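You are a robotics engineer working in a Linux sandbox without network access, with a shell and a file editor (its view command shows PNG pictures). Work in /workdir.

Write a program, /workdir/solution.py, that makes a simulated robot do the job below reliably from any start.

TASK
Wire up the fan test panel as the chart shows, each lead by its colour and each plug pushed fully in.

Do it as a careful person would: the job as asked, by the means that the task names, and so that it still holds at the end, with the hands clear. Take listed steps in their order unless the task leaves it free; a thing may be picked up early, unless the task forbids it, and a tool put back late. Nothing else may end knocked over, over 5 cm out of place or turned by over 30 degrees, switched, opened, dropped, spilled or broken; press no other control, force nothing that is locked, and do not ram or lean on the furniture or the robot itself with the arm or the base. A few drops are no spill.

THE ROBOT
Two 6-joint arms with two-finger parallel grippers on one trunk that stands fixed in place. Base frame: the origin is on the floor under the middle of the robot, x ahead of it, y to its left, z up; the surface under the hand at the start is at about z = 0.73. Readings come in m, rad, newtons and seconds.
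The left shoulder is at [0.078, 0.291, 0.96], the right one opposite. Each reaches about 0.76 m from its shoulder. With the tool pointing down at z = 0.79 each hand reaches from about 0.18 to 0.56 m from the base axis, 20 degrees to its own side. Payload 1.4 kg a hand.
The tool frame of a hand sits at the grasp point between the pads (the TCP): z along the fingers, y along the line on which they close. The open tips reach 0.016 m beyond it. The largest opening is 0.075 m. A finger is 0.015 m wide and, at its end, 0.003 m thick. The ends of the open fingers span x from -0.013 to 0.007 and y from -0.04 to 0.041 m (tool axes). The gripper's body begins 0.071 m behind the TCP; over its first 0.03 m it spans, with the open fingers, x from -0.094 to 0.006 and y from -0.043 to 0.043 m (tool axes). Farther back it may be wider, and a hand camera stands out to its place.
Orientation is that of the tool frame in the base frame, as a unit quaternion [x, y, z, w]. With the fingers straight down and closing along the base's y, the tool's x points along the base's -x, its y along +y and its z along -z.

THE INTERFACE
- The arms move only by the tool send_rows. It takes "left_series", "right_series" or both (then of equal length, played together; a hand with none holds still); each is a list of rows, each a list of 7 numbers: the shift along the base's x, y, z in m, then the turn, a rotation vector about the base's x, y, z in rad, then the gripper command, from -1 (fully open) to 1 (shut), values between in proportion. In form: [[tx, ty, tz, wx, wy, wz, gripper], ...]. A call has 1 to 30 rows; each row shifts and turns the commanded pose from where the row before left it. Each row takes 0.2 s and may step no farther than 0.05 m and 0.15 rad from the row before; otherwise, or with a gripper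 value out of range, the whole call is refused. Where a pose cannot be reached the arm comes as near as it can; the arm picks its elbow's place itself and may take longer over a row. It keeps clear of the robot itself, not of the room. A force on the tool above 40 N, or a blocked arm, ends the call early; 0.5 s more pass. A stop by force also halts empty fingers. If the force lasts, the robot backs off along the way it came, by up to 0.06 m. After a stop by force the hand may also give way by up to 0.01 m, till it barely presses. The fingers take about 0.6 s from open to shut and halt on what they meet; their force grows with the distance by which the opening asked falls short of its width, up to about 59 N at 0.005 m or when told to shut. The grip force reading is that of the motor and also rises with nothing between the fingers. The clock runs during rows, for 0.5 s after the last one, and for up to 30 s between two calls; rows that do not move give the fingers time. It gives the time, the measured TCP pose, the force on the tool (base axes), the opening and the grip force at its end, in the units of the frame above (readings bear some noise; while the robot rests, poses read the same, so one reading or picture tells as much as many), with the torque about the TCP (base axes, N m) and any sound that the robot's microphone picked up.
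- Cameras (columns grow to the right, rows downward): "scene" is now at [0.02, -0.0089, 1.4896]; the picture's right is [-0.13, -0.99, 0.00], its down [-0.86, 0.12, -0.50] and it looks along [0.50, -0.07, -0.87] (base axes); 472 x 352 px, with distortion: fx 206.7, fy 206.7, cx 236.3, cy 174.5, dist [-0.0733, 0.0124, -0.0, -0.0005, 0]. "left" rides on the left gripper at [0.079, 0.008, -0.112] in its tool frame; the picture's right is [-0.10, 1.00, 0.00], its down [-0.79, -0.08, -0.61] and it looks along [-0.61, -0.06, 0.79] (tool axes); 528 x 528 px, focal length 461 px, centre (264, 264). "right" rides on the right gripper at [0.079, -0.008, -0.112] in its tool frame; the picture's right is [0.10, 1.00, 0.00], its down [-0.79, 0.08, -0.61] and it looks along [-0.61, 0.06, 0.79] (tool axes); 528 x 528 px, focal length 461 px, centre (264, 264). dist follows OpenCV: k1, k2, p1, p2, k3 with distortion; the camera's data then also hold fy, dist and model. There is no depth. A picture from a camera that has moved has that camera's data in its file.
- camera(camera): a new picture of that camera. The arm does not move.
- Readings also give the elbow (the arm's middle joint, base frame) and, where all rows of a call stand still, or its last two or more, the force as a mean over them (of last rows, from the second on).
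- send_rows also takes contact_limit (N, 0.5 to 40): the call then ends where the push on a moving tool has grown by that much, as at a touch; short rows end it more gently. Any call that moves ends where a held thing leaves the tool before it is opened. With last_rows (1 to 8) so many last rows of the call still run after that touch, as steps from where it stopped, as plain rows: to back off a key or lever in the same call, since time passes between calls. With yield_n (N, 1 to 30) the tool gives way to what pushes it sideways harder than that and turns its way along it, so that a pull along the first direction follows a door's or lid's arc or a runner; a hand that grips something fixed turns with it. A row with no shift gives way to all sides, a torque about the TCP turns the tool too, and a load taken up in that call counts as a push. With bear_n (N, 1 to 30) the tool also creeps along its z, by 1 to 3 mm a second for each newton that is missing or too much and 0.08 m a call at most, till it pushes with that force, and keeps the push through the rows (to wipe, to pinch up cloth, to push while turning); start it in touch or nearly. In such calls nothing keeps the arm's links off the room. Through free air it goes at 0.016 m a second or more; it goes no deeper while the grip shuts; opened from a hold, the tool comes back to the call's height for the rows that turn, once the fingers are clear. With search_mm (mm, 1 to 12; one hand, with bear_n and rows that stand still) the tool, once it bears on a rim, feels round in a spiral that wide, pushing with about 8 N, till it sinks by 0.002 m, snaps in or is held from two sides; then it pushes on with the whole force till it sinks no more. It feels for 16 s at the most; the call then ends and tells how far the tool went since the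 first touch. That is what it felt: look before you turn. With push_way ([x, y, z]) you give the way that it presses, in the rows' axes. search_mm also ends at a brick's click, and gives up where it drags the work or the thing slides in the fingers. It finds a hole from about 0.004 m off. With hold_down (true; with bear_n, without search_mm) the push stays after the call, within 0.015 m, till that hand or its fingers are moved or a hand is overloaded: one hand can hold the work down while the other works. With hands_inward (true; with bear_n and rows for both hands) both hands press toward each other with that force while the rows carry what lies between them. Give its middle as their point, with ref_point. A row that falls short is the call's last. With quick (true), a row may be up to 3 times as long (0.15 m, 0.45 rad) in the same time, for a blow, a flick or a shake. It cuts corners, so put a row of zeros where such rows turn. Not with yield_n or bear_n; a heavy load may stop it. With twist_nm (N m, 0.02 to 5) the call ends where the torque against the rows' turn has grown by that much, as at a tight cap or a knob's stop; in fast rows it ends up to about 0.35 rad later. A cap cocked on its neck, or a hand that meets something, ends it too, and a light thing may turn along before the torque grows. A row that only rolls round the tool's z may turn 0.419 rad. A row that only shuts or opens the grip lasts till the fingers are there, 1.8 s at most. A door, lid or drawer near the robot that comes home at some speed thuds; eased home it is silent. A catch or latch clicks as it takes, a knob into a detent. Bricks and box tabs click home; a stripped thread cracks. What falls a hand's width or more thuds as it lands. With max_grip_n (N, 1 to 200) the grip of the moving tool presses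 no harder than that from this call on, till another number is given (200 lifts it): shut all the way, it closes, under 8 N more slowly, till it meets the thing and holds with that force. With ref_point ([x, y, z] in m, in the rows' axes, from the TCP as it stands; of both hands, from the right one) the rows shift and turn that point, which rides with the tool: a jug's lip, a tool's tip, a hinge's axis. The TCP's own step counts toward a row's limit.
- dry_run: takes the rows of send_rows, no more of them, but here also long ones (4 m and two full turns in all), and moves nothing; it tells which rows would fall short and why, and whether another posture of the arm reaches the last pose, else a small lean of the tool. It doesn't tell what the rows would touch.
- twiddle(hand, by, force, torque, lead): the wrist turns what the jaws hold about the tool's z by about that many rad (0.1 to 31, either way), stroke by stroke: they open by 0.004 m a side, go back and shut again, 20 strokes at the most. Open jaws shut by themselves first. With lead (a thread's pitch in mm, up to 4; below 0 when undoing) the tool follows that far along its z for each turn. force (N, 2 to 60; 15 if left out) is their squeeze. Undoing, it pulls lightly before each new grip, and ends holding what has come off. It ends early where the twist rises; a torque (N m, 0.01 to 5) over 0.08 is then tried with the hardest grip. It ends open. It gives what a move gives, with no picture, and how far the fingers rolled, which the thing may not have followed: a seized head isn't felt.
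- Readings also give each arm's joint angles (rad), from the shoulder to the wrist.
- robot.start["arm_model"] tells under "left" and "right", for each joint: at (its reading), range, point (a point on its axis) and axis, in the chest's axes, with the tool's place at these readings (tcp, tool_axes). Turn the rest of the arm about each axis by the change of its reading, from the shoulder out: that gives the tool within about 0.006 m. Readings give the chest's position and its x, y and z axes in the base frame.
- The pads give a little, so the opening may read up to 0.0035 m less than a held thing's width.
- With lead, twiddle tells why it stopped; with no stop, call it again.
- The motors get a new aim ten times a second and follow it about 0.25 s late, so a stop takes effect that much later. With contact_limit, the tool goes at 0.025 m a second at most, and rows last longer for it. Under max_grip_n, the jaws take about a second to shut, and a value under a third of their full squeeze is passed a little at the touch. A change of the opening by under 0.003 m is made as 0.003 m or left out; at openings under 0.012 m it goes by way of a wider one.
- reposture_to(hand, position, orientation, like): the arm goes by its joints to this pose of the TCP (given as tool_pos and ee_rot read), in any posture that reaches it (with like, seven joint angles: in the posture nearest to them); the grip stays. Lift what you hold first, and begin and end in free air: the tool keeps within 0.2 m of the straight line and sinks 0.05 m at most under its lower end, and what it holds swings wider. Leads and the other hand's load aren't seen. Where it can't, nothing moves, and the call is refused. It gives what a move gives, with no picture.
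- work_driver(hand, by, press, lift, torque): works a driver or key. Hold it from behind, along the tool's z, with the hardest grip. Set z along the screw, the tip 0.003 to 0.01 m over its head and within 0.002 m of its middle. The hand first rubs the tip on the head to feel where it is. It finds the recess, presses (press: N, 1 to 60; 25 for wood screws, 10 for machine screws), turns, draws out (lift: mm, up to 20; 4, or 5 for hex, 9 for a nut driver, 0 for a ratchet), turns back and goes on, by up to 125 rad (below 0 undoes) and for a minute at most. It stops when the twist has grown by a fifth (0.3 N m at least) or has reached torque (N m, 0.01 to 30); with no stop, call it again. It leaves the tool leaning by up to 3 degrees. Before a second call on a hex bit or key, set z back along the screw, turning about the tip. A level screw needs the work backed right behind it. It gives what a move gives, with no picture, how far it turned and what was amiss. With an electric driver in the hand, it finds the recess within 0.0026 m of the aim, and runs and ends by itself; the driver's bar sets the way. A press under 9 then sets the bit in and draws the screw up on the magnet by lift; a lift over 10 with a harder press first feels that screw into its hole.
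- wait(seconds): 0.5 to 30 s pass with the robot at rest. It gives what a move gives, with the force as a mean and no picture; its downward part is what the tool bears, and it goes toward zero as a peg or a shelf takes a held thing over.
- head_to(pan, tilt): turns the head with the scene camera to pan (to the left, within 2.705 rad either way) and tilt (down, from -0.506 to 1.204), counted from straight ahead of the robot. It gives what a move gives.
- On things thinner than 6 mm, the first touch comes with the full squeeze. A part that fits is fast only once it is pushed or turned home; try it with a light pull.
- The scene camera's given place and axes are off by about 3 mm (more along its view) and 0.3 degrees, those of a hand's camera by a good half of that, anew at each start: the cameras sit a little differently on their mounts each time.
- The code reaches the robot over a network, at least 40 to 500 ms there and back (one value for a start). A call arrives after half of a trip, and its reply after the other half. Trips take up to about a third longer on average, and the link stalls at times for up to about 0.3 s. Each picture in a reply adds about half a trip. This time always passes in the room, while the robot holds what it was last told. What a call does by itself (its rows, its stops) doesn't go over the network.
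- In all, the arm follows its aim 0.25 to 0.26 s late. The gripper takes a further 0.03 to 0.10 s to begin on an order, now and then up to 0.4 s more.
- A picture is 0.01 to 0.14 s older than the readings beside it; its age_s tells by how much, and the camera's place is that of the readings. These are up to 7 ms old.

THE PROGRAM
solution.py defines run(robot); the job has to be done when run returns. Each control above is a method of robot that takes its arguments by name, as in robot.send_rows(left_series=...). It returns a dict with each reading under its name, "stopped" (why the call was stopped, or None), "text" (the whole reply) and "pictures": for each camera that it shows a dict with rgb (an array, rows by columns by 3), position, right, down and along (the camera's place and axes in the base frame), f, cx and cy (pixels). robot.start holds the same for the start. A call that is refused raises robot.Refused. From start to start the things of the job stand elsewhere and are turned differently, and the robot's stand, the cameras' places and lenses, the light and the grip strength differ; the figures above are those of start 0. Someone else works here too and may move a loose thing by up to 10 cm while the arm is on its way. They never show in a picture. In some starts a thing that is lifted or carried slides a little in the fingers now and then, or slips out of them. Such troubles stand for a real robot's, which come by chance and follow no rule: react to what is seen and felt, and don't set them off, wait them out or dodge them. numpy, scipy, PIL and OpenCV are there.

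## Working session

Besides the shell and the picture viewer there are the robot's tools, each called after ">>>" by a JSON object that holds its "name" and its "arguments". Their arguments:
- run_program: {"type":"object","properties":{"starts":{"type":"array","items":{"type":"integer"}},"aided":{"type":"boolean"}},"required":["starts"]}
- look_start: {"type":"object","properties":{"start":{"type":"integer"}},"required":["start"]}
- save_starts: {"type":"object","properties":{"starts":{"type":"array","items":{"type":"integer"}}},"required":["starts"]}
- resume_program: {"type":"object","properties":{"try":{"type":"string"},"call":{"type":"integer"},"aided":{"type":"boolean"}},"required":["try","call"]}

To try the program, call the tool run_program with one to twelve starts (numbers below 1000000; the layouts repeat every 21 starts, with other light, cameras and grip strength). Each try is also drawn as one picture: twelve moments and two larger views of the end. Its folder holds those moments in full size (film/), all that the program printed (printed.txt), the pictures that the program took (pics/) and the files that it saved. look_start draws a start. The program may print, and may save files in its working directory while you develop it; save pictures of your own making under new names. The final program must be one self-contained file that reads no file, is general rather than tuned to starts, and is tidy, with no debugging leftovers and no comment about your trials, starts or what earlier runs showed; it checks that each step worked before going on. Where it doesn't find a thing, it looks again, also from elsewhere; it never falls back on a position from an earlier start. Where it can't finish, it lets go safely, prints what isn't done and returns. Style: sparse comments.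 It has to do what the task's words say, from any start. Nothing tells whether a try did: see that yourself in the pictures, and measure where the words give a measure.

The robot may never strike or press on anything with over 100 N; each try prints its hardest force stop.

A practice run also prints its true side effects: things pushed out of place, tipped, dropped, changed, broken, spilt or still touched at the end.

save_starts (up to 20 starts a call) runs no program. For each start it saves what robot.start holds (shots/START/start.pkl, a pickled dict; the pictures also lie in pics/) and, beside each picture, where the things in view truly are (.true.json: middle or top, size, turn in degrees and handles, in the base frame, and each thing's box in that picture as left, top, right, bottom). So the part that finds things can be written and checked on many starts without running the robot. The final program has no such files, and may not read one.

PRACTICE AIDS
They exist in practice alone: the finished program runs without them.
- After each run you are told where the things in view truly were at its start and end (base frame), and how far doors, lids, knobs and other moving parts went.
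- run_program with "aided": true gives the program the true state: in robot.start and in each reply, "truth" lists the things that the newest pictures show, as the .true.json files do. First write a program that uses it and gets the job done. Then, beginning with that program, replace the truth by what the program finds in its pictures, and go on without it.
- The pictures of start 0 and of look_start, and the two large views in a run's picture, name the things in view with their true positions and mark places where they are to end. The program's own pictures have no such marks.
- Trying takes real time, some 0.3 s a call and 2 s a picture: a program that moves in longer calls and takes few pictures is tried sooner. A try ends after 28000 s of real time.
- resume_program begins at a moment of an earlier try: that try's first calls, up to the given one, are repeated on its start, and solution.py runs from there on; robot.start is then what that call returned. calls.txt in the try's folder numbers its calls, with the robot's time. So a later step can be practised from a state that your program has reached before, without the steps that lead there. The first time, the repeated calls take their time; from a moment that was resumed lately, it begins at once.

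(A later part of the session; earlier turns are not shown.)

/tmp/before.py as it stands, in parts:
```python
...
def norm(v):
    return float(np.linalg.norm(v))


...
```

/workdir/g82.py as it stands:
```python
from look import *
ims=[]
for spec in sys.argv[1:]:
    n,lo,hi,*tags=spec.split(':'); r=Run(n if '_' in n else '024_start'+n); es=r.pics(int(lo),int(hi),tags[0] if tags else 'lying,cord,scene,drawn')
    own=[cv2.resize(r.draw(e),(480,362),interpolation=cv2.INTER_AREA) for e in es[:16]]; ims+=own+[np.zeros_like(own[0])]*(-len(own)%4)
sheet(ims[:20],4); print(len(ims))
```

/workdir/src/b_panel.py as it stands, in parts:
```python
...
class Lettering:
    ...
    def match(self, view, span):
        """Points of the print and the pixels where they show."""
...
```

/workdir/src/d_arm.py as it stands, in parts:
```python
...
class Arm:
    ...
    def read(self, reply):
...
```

```bash
cd /workdir && cat > g107.py <<'E'
import glob,re,numpy as np
tot=0
for f in sorted(glob.glob('runs/0[23]*/notes.txt')):
    if not re.search(r'/0(25|29|3\d)_',f): continue
    L=open(f).read().split('\n'); n=0; state=None
    for i,l in enumerate(L):
        m=re.match(r'\s*#(\d+)',l)
        if m: n=int(m.group(1))
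        if l.startswith('HOLD'): state='open'; kind=l.split()[-1]
        m=re.search(r' at \[(.*?)\] lag \[(.*?)\] F \[(.*?)\] w ([\d.-]+)',l)
        if m and state:
            p,lag,F=(np.array(g.split(),float) for g in m.groups()[:3]); w=float(m.group(4))
            if state=='open' and w<14 and p[2]<35: state='shut'
            elif state=='shut':
                state=None; tot+=1
                if np.linalg.norm(F)>12 or abs(lag[3:5]).max()>70:
                    nxt=next((x for x in L[i+1:] if x.startswith(('SETBACK','RESULT','PLAN'))),'')
                    print(f[5:17],n,kind,'F',F,'%.0f'%np.linalg.norm(F),'lag',lag[[1,3,4]].round(),'|',nxt[:70])
        if l.startswith('SETBACK'): state=None
print(tot)
E
python3 g107.py; python3 look.py 032_start232 128 142
```

```text
025_start24/ 260 0.067 F [ 6.6 -1.1 -2.9] 7 lag [ -7. 109. -40.] | PLAN blue [-82.89 -67.61   6.55] 41.104 COM  try 0 cover 0.795
025_start25/ 150 0.061 F [ 12.6   5.7 -13.8] 20 lag [ -45.  175. -111.] | SETBACK the lead is caught
025_start27/ 275 None F [ 7.4  0.8 -3.5] 8 lag [-18.  84. -22.] | SETBACK stopped in row 3 (right hand): the force on the tool passed it
025_start31/ 250 0.097 F [ 13.3   2.5 -19.2] 23 lag [-69. 204.  -6.] | PLAN yellow [-34.94 253.93   6.42] 7.200 MID  try 0 cover 0.795
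025_start34/ 459 0.067 F [ 7.7 -1.9 -3.4] 9 lag [-19.  88.   4.] | PLAN blue [-114.56  263.89    5.66] 8.166 N  try 0 cover 0.410
025_start34/ 482 0.081 F [ 5.4  0.  -3.2] 6 lag [-1. 77. -8.] | PLAN blue [-81.56 256.58   5.55] -11.628 N  try 0 cover 0.263
025_start41/ 322 0.051 F [ 6.4  3.7 -4.4] 9 lag [-15. 115. -16.] | PLAN blue [ -47.59 -208.49    6.02] -19.385 COM by cord try 0 cover 2.
025_start61/ 330 0.116 F [ 1.6  1.6 -5.9] 6 lag [-23.  82.  -0.] | SETBACK the cord has left the fingers
029_start43/ 171 0.127 F [ 16.1  -7.4 -22.2] 28 lag [-96. 219. -63.] | SETBACK the lead is caught
029_start43/ 209 0.051 F [  8.3   1.5 -10.1] 13 lag [-39. 104. -79.] | PLAN green [-57.77  31.78   6.39] -4.730 HIGH  try 0 cover 0.374
029_start43/ 238 0.081 F [ 5.4  3.1 -6.9] 9 lag [-24. 111. -21.] | PLAN green [-47.84  32.56   6.54] -3.439 HIGH  try 0 cover 0.524
029_start44/ 142 None F [ 7.9 -1.8 -8.2] 12 lag [-30.  94. -41.] | SETBACK the lead is caught
029_start44/ 158 None F [ 4.8 -2.3 -6.7] 9 lag [-30.  73. -26.] | SETBACK the plug has left the fingers
029_start59/ 161 0.061 F [ 14.5  -3.3 -14.2] 21 lag [-55. 196. -96.] | SETBACK the lead is caught
029_start60/ 374 0.051 F [ 3.4  5.6 -4. ] 8 lag [-21. 101. -89.] | SETBACK the lead is caught
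029_start60/ 419 None F [ 6.8  7.8 -1.4] 10 lag [44. 73.  6.] | PLAN blue [-173.65   95.65    6.41] 66.682 N  try 0 cover 0.585
029_start70/ 102 0.051 F [  6.7 -12.1  -9.8] 17 lag [-43. 149.  53.] | SETBACK the lead is caught
029_start70/ 137 0.056 F [ 3.1 -4.4 -4.1] 7 lag [-19. 112.  13.] | SETBACK the lead is caught
030_start112 174 0.192 F [ 3.2 -1.4 -6. ] 7 lag [-26.  93. -11.] | PLAN green [-169.42  107.13    6.9 ] 147.394 3  try 0 cover 0.000
030_start45/ 283 0.067 F [ 7.1  1.  -3.6] 8 lag [-11. 119. -33.] | PLAN blue [-164.53  -31.06    7.34] 87.681 N  try 0 cover 0.436
030_start46/ 160 0.061 F [ 9.3  4.  -8.5] 13 lag [ -26.  158. -101.] | PLAN green [-12.71 100.68   6.3 ] 19.827 3  try 0 cover 0.718
030_start47/ 324 0.076 F [ 5.   0.2 -5.9] 8 lag [-23.  96.   4.] | PLAN yellow [-100.37   70.11    6.61] 4.944 2  try 0 cover 0.417
030_start64/ 262 0.127 F [ 18.2  -5.7 -26. ] 32 lag [-103.  278.  -78.] | PLAN green [-34.24 143.36   6.17] 37.584 HIGH by cord try 0 cover 1.14
030_start71/ 244 0.076 F [ 5.9  1.3 -7.5] 10 lag [-27. 118. -45.] | PLAN green [-106.59  -84.24    6.15] -104.878 HIGH  try 0 cover 0.000
030_start73/ 397 0.086 F [ 20.5   3.  -25.2] 33 lag [-76. 261.   1.] | SETBACK the lead is caught
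030_start75/ 388 0.171 F [ 4.1 -1.3 -8.5] 10 lag [-27.  99. -13.] | PLAN red [-290.25   58.39    6.81] -136.560 IN  try 0 cover 0.017
030_start85/ 492 0.101 F [ 3.2  3.1 -5.1] 7 lag [-38.  32. -76.] | SETBACK the lead is caught
031_start219 155 0.231 F [ 10.3  15.4 -28.8] 34 lag [ -79.   97. -233.] | SETBACK the lead is caught
031_start221 153 0.051 F [ 4.5 -4.1 -4.3] 7 lag [-18. 117.   5.] | PLAN white [-106.55 -211.6     6.36] -73.268 LOW  try 0 cover 0.453
031_start221 171 None F [ 1.8 -3.6 -6.8] 8 lag [-26.  92.  17.] | SETBACK the plug sits badly in the fingers
031_start223 356 0.051 F [10.   5.1 -6.3] 13 lag [-14. 141. -21.] | SETBACK the lead is caught
031_start225 191 0.067 F [ 8.1 10.6 -6.1] 15 lag [ -6. 206.  63.] | SETBACK the lead is caught
031_start228 188 0.106 F [ 20.4  -7.4 -23.8] 32 lag [-81. 323.  26.] | PLAN green [-46.59 145.32   6.18] 31.666 HIGH  try 0 cover 0.974
032_start227 251 0.061 F [  9.9  -4.8 -14.5] 18 lag [ -60.  163. -110.] | SETBACK the lead is caught
032_start232 134 None F [  6.6   5.2 -14.4] 17 lag [-60.  80.  19.] | SETBACK stopped in row 4 (right hand): the force on the tool passed it
032_start241 398 0.106 F [ 13.9   1.5 -21.4] 26 lag [-76. 217.   4.] | SETBACK the lead is caught
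1081
4
```

```bash
cd /workdir && python3 g82.py 032_start227:92:112 031_start215:240:256 && echo ok
```

```text
20
ok
```

View /workdir/v/a.png

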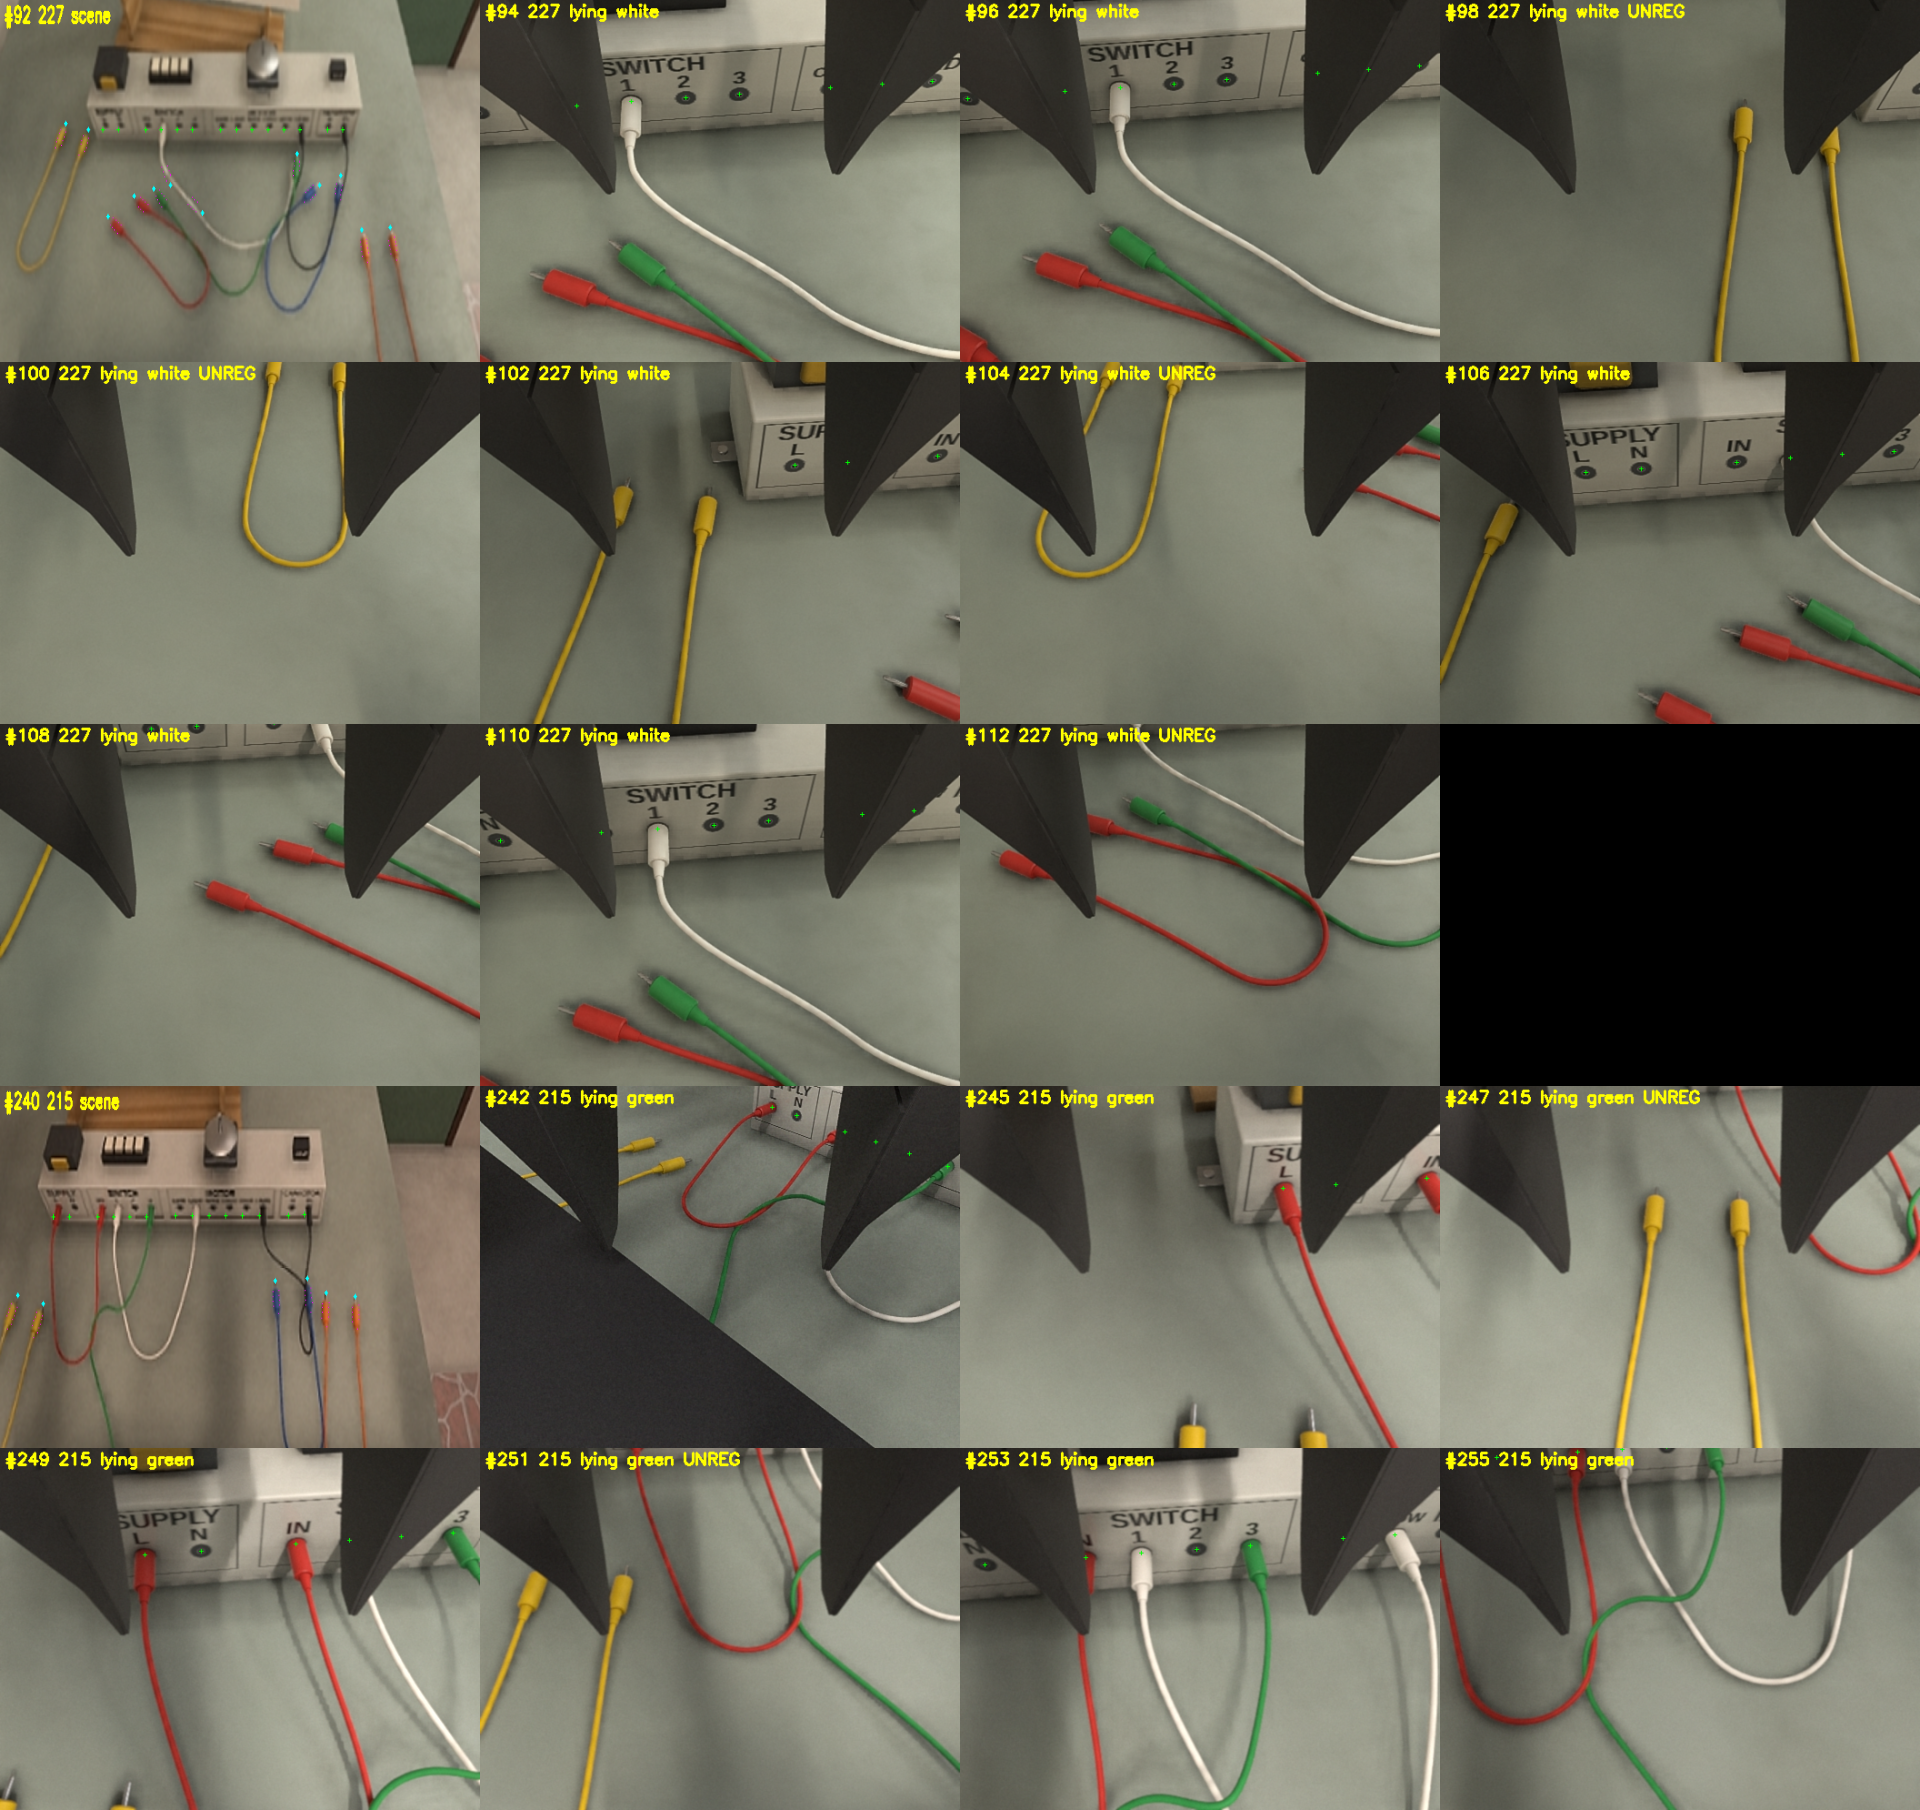

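```bash
cd /workdir && ls && wc -l src/*.py && cat build.py
```

```text
back.pkl
build.py
cal.pkl
det.pkl
ed.py
ends.py
g1.py
g10.py
g100.py
g101.py
g102.py
g103.py
g104.py
g105.py
g106.py
g107.py
g11.py
g12.py
g13.py
g14.py
g15.py
g16.py
g17.py
g18.py
g19.py
g2.py
g20.py
g21.py
g22.py
g23.py
g24.py
g25.py
g26.py
g27.py
g28.py
g29.py
g3.py
g30.py
g31.py
g32.py
g33.py
g34.py
g35.py
g36.py
g37.py
g38.py
g39.py
g4.py
g40.py
g41.py
g42.py
g43.py
g44.py
g45.py
g46.py
g47.py
g48.py
g49.py
g5.py
g50.py
g51.py
g52.py
g53.py
g54.py
g55.py
g56.py
g57.py
g58.py
g59.py
g6.py
g60.py
g61.py
g62.py
g63.py
g64.py
g65.py
g66.py
g67.py
g68.py
g69.py
g7.py
g70.py
g71.py
g72.py
g73.py
g74.py
g75.py
g76.py
g77.py
g78.py
g79.py
g8.py
g80.py
g81.py
g82.py
g83.py
g84.py
g85.py
g86.py
g87.py
g88.py
g88b.py
g89.py
g9.py
g90.py
g91.py
g92.py
g93.py
g94.py
g95.py
g96.py
g97.py
g98.py
g99.py
harness.py
kin.py
lags.pkl
look.py
mkresume.py
mont.py
o32.txt
obs.pkl
pan.py
pics
plugobs.pkl
r1.py
r2.py
r3.py
replay.py
reshow.py
runs
same.py
seg.sh
shots
sm.sh
solution.py
src
src_v1
src_v2
src_v3
src_v4
src_v5
src_v6
src_v7
src_v8
start0
summ.py
t1.py
timeline.py
truthlib.py
undefined.py
v
x1.py
x10.py
x2.py
x3.py
x4.py
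x5.py
x6.py
x7.py
x8.py
x9.py
   309 src/a_base.py
   271 src/b_panel.py
   342 src/c_plugs.py
   278 src/d_arm.py
   818 src/e_task.py
  2018 total
import sys,glob,re
def source(extra=()):
    return '\n\n'.join(open(f).read().strip('\n')+'\n' for f in sorted(glob.glob('/workdir/src/*.py'))+list(extra))
if __name__=='__main__':
    if sys.argv[1:]==['final']:
        s=''.join(l for l in source().splitlines(True) if not re.match(r'\s*(note|show)\(',l) and not l.rstrip().endswith('# dev'))
    else:
        s=source(sys.argv[1:])+open('/workdir/harness.py').read()
    compile(s,'solution.py','exec'); open('/workdir/solution.py','w').write(s); print(len(s.splitlines()),'lines')
```

```bash
cd /workdir && sed -n 1,420p src/e_task.py
```

```text
PITCH = np.radians(34)
OPENING = 0.026
SKEWS = 0.0, 0.3, -0.3, 0.6, -0.6
CARRY_Z = 0.085
CORD_REACH = 0.3
TOUCH = 5.0
EMPTY = 0.0003
# How far the arm gives under a push without its readings showing it, in m for each newton.
FLEX = 0.00028
# A plug jams when its tail rides high, and the wrist gives that way under the push.
NOSE_UP = unit(X + 0.03 * Z)
# Pushes in the order they are tried: the force ahead, the shares of it that bear down, the sway sideways.
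PUSHES = [(23, np.linspace(-0.04, 0.24, 6), 0), (21, np.linspace(0.1, 0.4, 12), 3.5), (27, [0.15] * 3, 0),
          (22, np.linspace(0.2, -0.2, 12), 3.5), (31, [0.2] * 3, 0), (34, [0.05] * 3, 0)]
FIRST_LOOKS = [(-0.15, 0.25, 0.15, 30), (-0.15, 0.14, 0.17, 15), (-0.11, 0.2, 0.09, 30), (-0.15, 0.22, 0.17, 15),
               (-0.15, 0.28, 0.17, 20), (-0.15, 0.17, 0.16, 25), (-0.15, 0.26, 0.17, 15), (-0.15, 0.195, 0.17, 20)]


class Hold:
    """A way for an arm to hold a lead: by the barrel, or by the cord at a length behind the shoulder.

    skew is the hand's yaw against the plug's; the pads turn the plug into line as they shut.
    """

    def __init__(self, arm, pitch=PITCH, skew=0.0, length=None):
        self.arm, self.pitch, self.skew, self.length = arm, pitch, skew, length
        self.opening = 0.016 if length else max(OPENING, 0.02 + 0.022 * abs(np.sin(skew)))

    @property
    def shut(self):
        return Hold(self.arm, self.pitch, np.pi * round(self.skew / np.pi), self.length)

    def pose(self, plug, up=0.0, back=0.0):
        shift = up * Z - back * heading(plug.yaw)
        if self.length:
            R = attitude(plug.yaw + self.skew, self.pitch)
            p = plug.shoulder - heading(plug.yaw) * self.length - R @ (FINGER[4] + FINGER[5]) / 2
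            return np.r_[p[:2], 0.014] + shift, R
        offset = np.array([-0.017, 0, 0.0105]) + np.array([0.02, 0, 0.004]) * (PITCH - self.pitch)
        p = plug.points(turn(Z * self.skew) @ offset - X * BARREL / 2)
        return p + shift, attitude(plug.yaw + self.skew, self.pitch * (1 - np.cos(self.skew) * plug.tilt / PITCH))

    @property
    def hanging(self):
        """How high the hand has to rise for the plug to come clear of the other leads."""
        return self.length + PIN if self.length else CARRY_Z - 0.017

    def laying(self, plug):
        """Poses that lay the held plug down there; a hanging one touches first and is drawn back."""
        if self.length:
            down = [self.pose(plug, self.hanging * t + 0.005, -0.01 - 0.6 * self.length * t) for t in (1, 0.5, 0)]
            return down + [self.pose(plug, 0.005)]
        return [self.pose(plug, up) for up in (self.hanging, 0.03, 0.001)]

    def lifting(self, plug, low, backs):
        """Poses that draw the plug back, by the first of these lengths that is within reach, and raise it."""
        ways = [[self.pose(plug, up, back) for up in (low, self.hanging)] for back in (*backs, 0)]
        return next((way for way in ways if self.arm.reaches(*way)), ways[-1])

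    def fits(self, plug, boxes):
        return (min(clearance(self.pose(plug, up), self.opening, boxes) for up in (0, 0.015)) > 0.004
                and clearance(self.pose(plug), self.opening, PANEL[1:2]) > (0.004 if self.pitch == PITCH else 0.018)
                and self.arm.reaches(self.pose(plug), self.pose(plug, self.hanging)))


def plug_pose(held, tip):
    """The tool's pose in which the held plug points at the panel with its pin ending there."""
    R = attitude(0, PITCH)
    R = turn(np.cross(R @ held.way, NOSE_UP)) @ R
    return tip - R @ held.tip, R


def plug_boxes(k):
    """Boxes round a wired plug's barrel and its stiff tail."""
    return [socket(k) + np.array([[-length, -half, -half], [0, half, half]])
            for length, half in ((BARREL, RADIUS), (0.05, 0.0035))]


def overhung(k, plug):
    """How nearly a plug in this socket would have its cord hang over a loose plug."""
    return np.exp(-((plug.middle[1] - SOCKET_Y[k]) / 0.04) ** 2) * ramp(plug.middle[0], -0.16, -0.1)


def hindrance(sockets, plug):
    """How much a lead wired to these sockets would lie in the way of a loose plug."""
    middle, half = SOCKET_Y[sockets].mean(), abs(np.diff(SOCKET_Y[sockets])[0]) / 2
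    angles = np.linspace(0, np.pi, 40)
    loop = np.c_[-0.03 - np.sqrt(max(0.19 ** 2 - half ** 2, 0.001)) * np.sin(angles), middle + half * np.cos(angles)]
    apart = np.linalg.norm(loop - plug.middle[:2], axis=1).min()
    beside = ramp(plug.middle[0], -0.09, -0.05) * ramp(abs(plug.middle[1] - SOCKET_Y[sockets]).min(), 0.09, 0.05)
    return max(np.exp(-(apart / 0.03) ** 2), 0.8 * beside) + 0.3 * (abs(plug.middle[1] - middle) < half)


def hoisting(arm, start, landing, margin=0.08):
    """Poses that raise a lead by its plug till the other one hangs free, and let that down at the landing."""
    def at(x, y, z, pitch):
        return np.array([x, y, z]), attitude(0, pitch)

    for top, y in itertools.product((0.47, 0.42), np.linspace(start, landing, 4)):
        poses = [at(-0.12, y, 0.25, PITCH), at(-0.12, y, top, 1.05), at(-0.07, landing, top, 1.05),
                 at(-0.16, landing, 0.33, 0.85), at(-0.17, landing, 0.2, PITCH)]
        if arm.reaches(*poses, margin=margin):
            return poses
    return []


class Bench:
    """What the robot knows of the panel and the leads, and how it looks for more."""

    def __init__(self, robot):
        self.robot = robot
        chest = np.array(robot.start['chest position'])
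        chains = {side: Chain(robot.start['arm_model'][side], chest) for side in ('left', 'right')}
        self.calibration = Calibration(chains)
        self.arms = [Arm(robot, side, chain, self.calibration) for side, chain in chains.items()]
        self.lettering = Lettering()
        self.chart = None
        self.taken, self.snapped, self.done = set(), set(), set()
        self.places, self.tried, self.laid, self.trapped = {}, [], None, {}
        self.steps, self.failures, self.pulls = 0, 0, []

    @property
    def boxes(self):
        return PANEL + [WALL] + [box for k in self.taken for box in plug_boxes(k)]

    def sockets(self, colour):
        return [k for k, own in enumerate(self.chart) if own == colour]

    def free_sockets(self, colour):
        return [k for k in self.sockets(colour) if k not in self.taken]

    def together(self, rows, settle=0):
        count = max(map(len, rows)) + settle
        reply = self.robot.send_rows(**{arm.side + '_series': own + arm.still(count - len(own))
                                        for arm, own in zip(self.arms, rows)})
        for arm in self.arms:
            arm.take_in(reply)

    def rest_joints(self, arm):
        return arm.chain.inverse(np.array([0.27, 0.47 * arm.sign, 1.02]), attitude(0, 0.25), arm.chain.at)

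    def park(self, arm):
        if not arm.parked:
            goal = self.calibration.pose(arm.side, self.rest_joints(arm), np.zeros(2))
            arm.move(*arm.route(goal, self.boxes))
            arm.parked = True

    def use(self, arm):
        for other in self.arms:
            if other is not arm:
                self.park(other)

    def nearest_arms(self, place):
        side = self.calibration.to_base(place, np.eye(3))[0][1]
        return sorted(self.arms, key=lambda arm: -arm.sign * side)

    def head_view(self):
        view = View(self.robot.camera(camera='scene')['pictures']['scene'])
        view.p, view.R = self.calibration.to_panel(view.p, view.R)
        return view

    def find_panel(self):
        self.together([arm.rows_to(self.rest_joints(arm)) for arm in self.arms])
        for pan, tilt in ((0.0, 0.9), (0.2, 0.8), (-0.2, 0.8), (0.0, 0.7), (0.35, 0.9), (0.1, 1.0)):
            self.robot.head_to(pan=pan, tilt=tilt)
            view = View(self.robot.camera(camera='scene')['pictures']['scene'])
            score, origin, yaw = locate_panel(view)
            note('panel', score, origin * 1000, yaw)
            self.calibration.x[:4] = *origin, yaw
            view.p, view.R = self.calibration.to_panel(view.p, view.R)
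            self.chart = read_chart(view) if score > 0.1 else None
            if self.chart:
                return self.note_places(view)
        raise Setback('the panel or its chart was not found')

    def note_places(self, view):
        """Rough places of the loose plugs from a head picture; those far out or near the robot count for less."""
        for arm in self.arms:
            hand = view.project(hand_points(*arm.pose, arm.width)).astype(np.int32)
            cv2.fillConvexPoly(view.free, cv2.convexHull(hand), 0)
        for colour in {self.chart[k] for k in range(len(NAMES)) if k not in self.taken}:
            plugs = find_plugs(view, colour, self.boxes, (-0.1, 0.03), (0.2, 0.54))
            for plug in plugs:
                plug.score *= ramp(abs(plug.middle[1]), 0.7, 0.4) * ramp(plug.middle[0], -0.4, -0.18)
            self.places[colour] = sorted(plugs, key=lambda plug: -plug.score)[:4]
            note(colour, *[np.r_[plug.middle[:2] * 1000, np.degrees(plug.yaw), plug.score] for plug in self.places[colour]])
        show(view, *[plug for plugs in self.places.values() for plug in plugs[:2]], tag='scene')

    def calibrate(self):
        """Both hands look at the panel from several sides, till each has made it out three times."""
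        shots = {arm: [] for arm in self.arms}
        middle = -self.calibration.x[1]
        for count, (x, y, z, pitch) in enumerate(FIRST_LOOKS):
            R = attitude(0, np.radians(pitch))
            self.together([arm.rows((np.array([x, y * arm.sign + middle / 2, z]), R), grip=GAP * (count == 0))
                           for arm in self.arms], settle=2)
            for arm, own in shots.items():
                own.append(arm.shoot())
                if count == 1:
                    arm.mount = locate_fingers([shot[:2] for shot in own], arm.mount)
                if count:
                    own[:] = [shot for shot in own[::-1] if not self.look(arm, shot).registered]
            if all(count + 1 - len(own) >= 3 for own in shots.values()):
                return

    def look(self, arm, shot=None):
        view = arm.look(self.lettering, shot)
        if view.registered and len(view.empty) >= 3 and not self.taken and not arm.held:
            self.lettering.learn(view)
        show(view)
        return view

    def overview_pose(self, arm, place):
        out = self.calibration.to_base(place, np.eye(3))[0] - arm.chain.points[0]
        for share, pitch, back in itertools.product((0, 0.5, 1), (0, 10, 20), (0.06, 0.02, 0.1, -0.02)):
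            yaw = share * np.arctan2(out[1], out[0])
            p = place - heading(yaw) * (back + 0.003 * pitch)
            pose = np.array([min(p[0], -0.1), min(p[1], 0.55), 0.165]), attitude(yaw, np.radians(pitch))
            if arm.reaches(pose) and clearance(pose, GAP, self.boxes) > 0.015:
                return pose
        return None

    def overview(self, arms, place):
        """A view from above by the first of these arms that gets there."""
        for arm in arms:
            pose = self.overview_pose(arm, place)
            if pose:
                self.use(arm)
                arm.move(*arm.route(pose, self.boxes), grip=GAP, settle=1)
                return self.look(arm)
        return None

    def tries_at(self, plug):
        return sum(old.colour == plug.colour and norm(old.middle - plug.middle) < 0.015 for old in self.tried)

    def survey(self, colour, arms, place):
        """Looks from above for loose plugs of that colour. Gives the view and the plugs."""
        view = self.overview(arms, place)
        plugs = lying_plugs(view, colour, self.boxes, place, 0.17) if view else []
        note('found', colour, *[np.r_[plug.middle * 1000, np.degrees(plug.yaw), plug.score] for plug in plugs])
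        show(view, *plugs, tag='lying ' + colour) if view else None  # dev
        plugs = [plug for plug in plugs if plug.score > 0.7 * plugs[0].score][:len(self.free_sockets(colour))]
        others = [old for old in self.places[colour] if all(norm(old.middle - plug.middle) > 0.025 for plug in plugs)]
        for old in others:
            if len(plugs) == len(self.free_sockets(colour)):
                old.score = 0.0
            elif norm(old.middle - place) < 0.12:
                old.score *= 0.4
        self.places[colour] = plugs + [old for old in others if old.score > 0.12]
        return view, [plug for plug in plugs if self.tries_at(plug) < 4]

    def refresh(self):
        for arm in self.arms:
            self.park(arm)
        self.note_places(self.head_view())

    def search_places(self, colour):
        """Where to look for a lead's plugs: where they last were, where the head sees them, then everywhere."""
        for fresh in (False, True):
            if fresh:
                self.refresh()
            hints = list(self.places[colour])
            while hints:
                near = [plug for plug in hints if norm(plug.middle - hints[0].middle) < 0.12][:2]
                hints = [plug for plug in hints if plug not in near]
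                yield np.mean([plug.middle for plug in near], 0), near
        for y, x in itertools.product(np.arange(0.5, -0.51, -0.125), (-0.06, -0.22)):
            if all(abs(y - SOCKET_Y[k]) < 0.42 for k in self.taken.intersection(self.sockets(colour))):
                yield np.array([x, y, AXIS_Z]), []

    def socket_gaps(self, view, sockets):
        """For each of these sockets in full view, how far its plug stands off the face; infinite if it is empty."""
        gaps = {}
        for k in sockets if view.registered else []:
            if k in view.empty:
                gaps[k] = np.inf
            elif (view.at(view.project(socket(k) - np.outer([0, 0.02, 0.04], X)), view.free) > 0.99).all():
                guess = Plug(self.chart[k], socket(k) - 0.002 * X, X)
                fit = fit_plug(view, guess, [0.004, 0.0004, 0.0004, 0.02, 0.02], False)
                if fit and fit.score > 0.7:
                    gaps[k] = -fit.shoulder[0]
        note('gaps', {NAMES[k]: round(gap * 1000, 1) for k, gap in gaps.items()})
        return gaps


class Wiring(Bench):
    # Planning

    def apart(self, one, other):
        return abs(SOCKET_Y[self.sockets(one)].mean() - SOCKET_Y[self.sockets(other)].mean())

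    def traps(self, wired, colour):
        """Whether a wired lead lies over another one that is too short to reach its own sockets if they link."""
        own = SOCKET_Y[self.sockets(wired)]
        under = any(own.min() - 0.03 < plug.middle[1] < own.max() + 0.03 for plug in self.places[colour][:2])
        return under and self.apart(wired, colour) > 0.33

    def overlapped(self, lower, upper):
        """Whether a lead's plugs alternate with those of the next one to the right, which is taken to lie on top."""
        plugs = sorted(self.places[lower][:2] + self.places[upper][:2], key=lambda plug: -plug.middle[1])
        return [plug.colour for plug in plugs] == [lower, upper] * 2

    def order(self):
        """The leads in the order in which they get least in each other's way."""
        def cost(first, later):
            way = [plug.middle[1] for plug in self.places[first][:2]] + list(SOCKET_Y[self.sockets(first)])
            link = 2 * self.overlapped(first, later) * ramp(self.apart(first, later), 0.2, 0.3)
            buried = sum(hindrance(self.sockets(first), plug) + 0.2 * (min(way) < plug.middle[1] < max(way))
                         for plug in self.places[later][:2])
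            # Black and white are hard to see in a heap.
            return link + (1 if later in HUES else 3) * (self.traps(first, later) + buried)

        costs = {pair: cost(*pair) for pair in itertools.permutations(COLOURS, 2)}
        return min(itertools.permutations(COLOURS),
                   key=lambda order: sum(map(costs.get, itertools.combinations(order, 2))))

    def can_insert(self, arm, k):
        return arm.reaches(*((socket(k) + [x, 0, 0.01], attitude(0, PITCH)) for x in (-0.028, -0.072)), margin=0.12)

    def inserting_hold(self, plug, k, skews=(0.0,)):
        """A hold by which one arm can take the plug straight to the socket, if there is one."""
        arms = [arm for arm in self.nearest_arms((plug.middle + socket(k)) / 2) if self.can_insert(arm, k)]
        holds = (Hold(arm, PITCH, skew) for skew in skews for arm in sorted(arms, key=lambda arm: arm.parked))
        return next((hold for hold in holds if hold.fits(plug, self.boxes)), None)

    def pairing(self, plugs, sockets, trouble=lambda plug: 0.0):
        """Which plug goes first, and where: one that is easy to take, and neither crosses nor drags the other."""
        def cost(pair):
            plug, k = pair
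            total = trouble(plug) + 0.4 * (not self.inserting_hold(plug, k)) + 0.2 * norm(plug.shoulder - socket(k))
            others = [other for other in plugs + self.places[plug.colour] if norm(other.middle - plug.middle) > 0.025]
            for other, m in itertools.product(others[:1], set(sockets) - {k}):
                side = plug.middle[1] - other.middle[1]
                crossed, passed = (side * (SOCKET_Y[k] - y) < 0 for y in (SOCKET_Y[m], other.middle[1]))
                total += 0.6 * crossed + 0.35 * passed
                total += 0.5 * ramp(norm(other.shoulder - socket(k)), 0.33, 0.43) + 0.8 * overhung(k, other)
            return total

        return min(itertools.product(plugs, sockets), key=cost)

    def spot(self, colour):
        """A view with loose plugs of that colour in it, and those plugs."""
        for place, hints in self.search_places(colour):
            arms = self.nearest_arms(place)
            if hints:
                plug, k = self.pairing([Plug(colour, hint.shoulder, X) for hint in hints], self.free_sockets(colour))
                hold = self.inserting_hold(plug, k)
                arms.sort(key=lambda arm: not hold or arm is not hold.arm)
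                place = place + Y * 0.03 * ((len(self.tried) + 1) % 3 - 1) * bool(self.tries_at(hints[0]))
            view, plugs = self.survey(colour, arms, place)
            if plugs:
                return view, plugs
        self.tried, self.steps = [], self.steps + 2
        raise Setback(f'no loose {colour} plug was found')

    def spots(self, plug, hold, near):
        """Places on the table, within the cord's reach of these sockets, where the hold can lay the plug."""
        grid = mesh(np.arange(-0.17, -0.05, 0.02), np.arange(-0.44, 0.45, 0.02), AXIS_Z).reshape(-1, 3)
        grid = [p for p in grid if all(norm(p - socket(k)) < CORD_REACH + 0.04 for k in near)]
        hold = hold.shut
        for yaw in (1.3, 1.9) if hold.skew else (0.0, 0.6):
            spots = [Plug(plug.colour, p, heading(np.sign(plug.yaw) * yaw), 1.0) for p in grid]
            spots = [spot for spot in spots if hold.fits(spot, self.boxes) and hold.arm.reaches(hold.laying(spot)[0])]
            if spots:
                return spots
        return []

    def handy(self, spots, k):
        """Those of the spots from which a plug can go straight to socket k, even if it comes to lie a little off."""
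        return [spot for spot in spots
                if all(self.inserting_hold(Plug(spot.colour, spot.shoulder + [dx, dy, 0], heading(yaw)), k)
                       for dx, dy, yaw in ((0.01, 0.02, -0.2), (-0.01, -0.02, 0.2)))] or spots

    def clearest(self, arm, spots, target):
        """Of the spots about the one nearest to the target, that with the least lying on it."""
        if not spots:
            raise Setback('no place to put the plug down')
        nearest = min(spots, key=lambda spot: norm(spot.shoulder - target))
        spots = [spot for spot in spots if abs(spot.shoulder[1] - nearest.shoulder[1]) < 0.14]
        view = self.overview([arm], np.mean([spot.middle for spot in spots], 0))
        if view is None:
            return nearest
        lead = np.where(view.free > 0, clutter(view), 0.2)
        room = mesh(np.arange(-0.05, 0.02, 0.002), np.arange(-0.028, 0.029, 0.002), -0.003)

        def cost(spot):
            patch = view.project(spot.points(room))
            own = sum(overhung(k, spot) for k in self.taken.intersection(self.sockets(spot.colour)))
            return view.at(patch, lead, 0.2).mean() + 0.1 * norm(spot.shoulder - nearest.shoulder) + 0.1 * own

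        best = min(spots, key=cost)
        show(view, best, tag='spot')
        return best

    def handy_spot(self, plug, hold, k):
        """A place to lay the plug on its way to socket k."""
        spots = self.spots(plug, hold, [m for m in self.sockets(plug.colour) if m in self.taken or m == k])
        return self.clearest(hold.arm, self.handy(spots, k), (plug.shoulder + socket(k) - 0.1 * X) / 2)

    def landing(self, colour, start, arm, k):
        """Where a hoisted lead's loose plug is to come down, if the held one goes to socket k."""
        spots = [Plug(colour, np.array([-0.1, y, AXIS_Z]), X, 1.0) for y in SOCKET_Y[k] + np.arange(-0.2, 0.21, 0.02)]
        spots = [spot for spot in spots if hoisting(arm, start, spot.middle[1])]
        other, = set(self.sockets(colour)) - {k}
        return self.clearest(arm, self.handy(spots, other), socket(k) - 0.1 * X) if spots else None

    def cord_hold(self, view, plug, k):
        """A hold on the plug's cord where that lies free, and the plug as if the cord were straight from there."""
        useless = set()
        for again in (False, True):
            if again:
                place = trace_cord(view, plug)[-1]
                view = self.overview(self.nearest_arms(place), place) or view
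            stretches = list(free_stretches(view, plug))
            first = 3 * self.failures % max(len(stretches), 1)
            stretches = stretches[first:] + stretches[:first]
            for skew, (length, straight) in itertools.product((0.0, 0.5, -0.5, np.pi), stretches):
                for arm, pitch in itertools.product(self.nearest_arms(plug.middle), (0.23, 0.0, PITCH)):
                    hold = Hold(arm, pitch, skew, length)
                    if (arm, pitch, hold.shut.skew) not in useless and hold.fits(straight, self.boxes):
```

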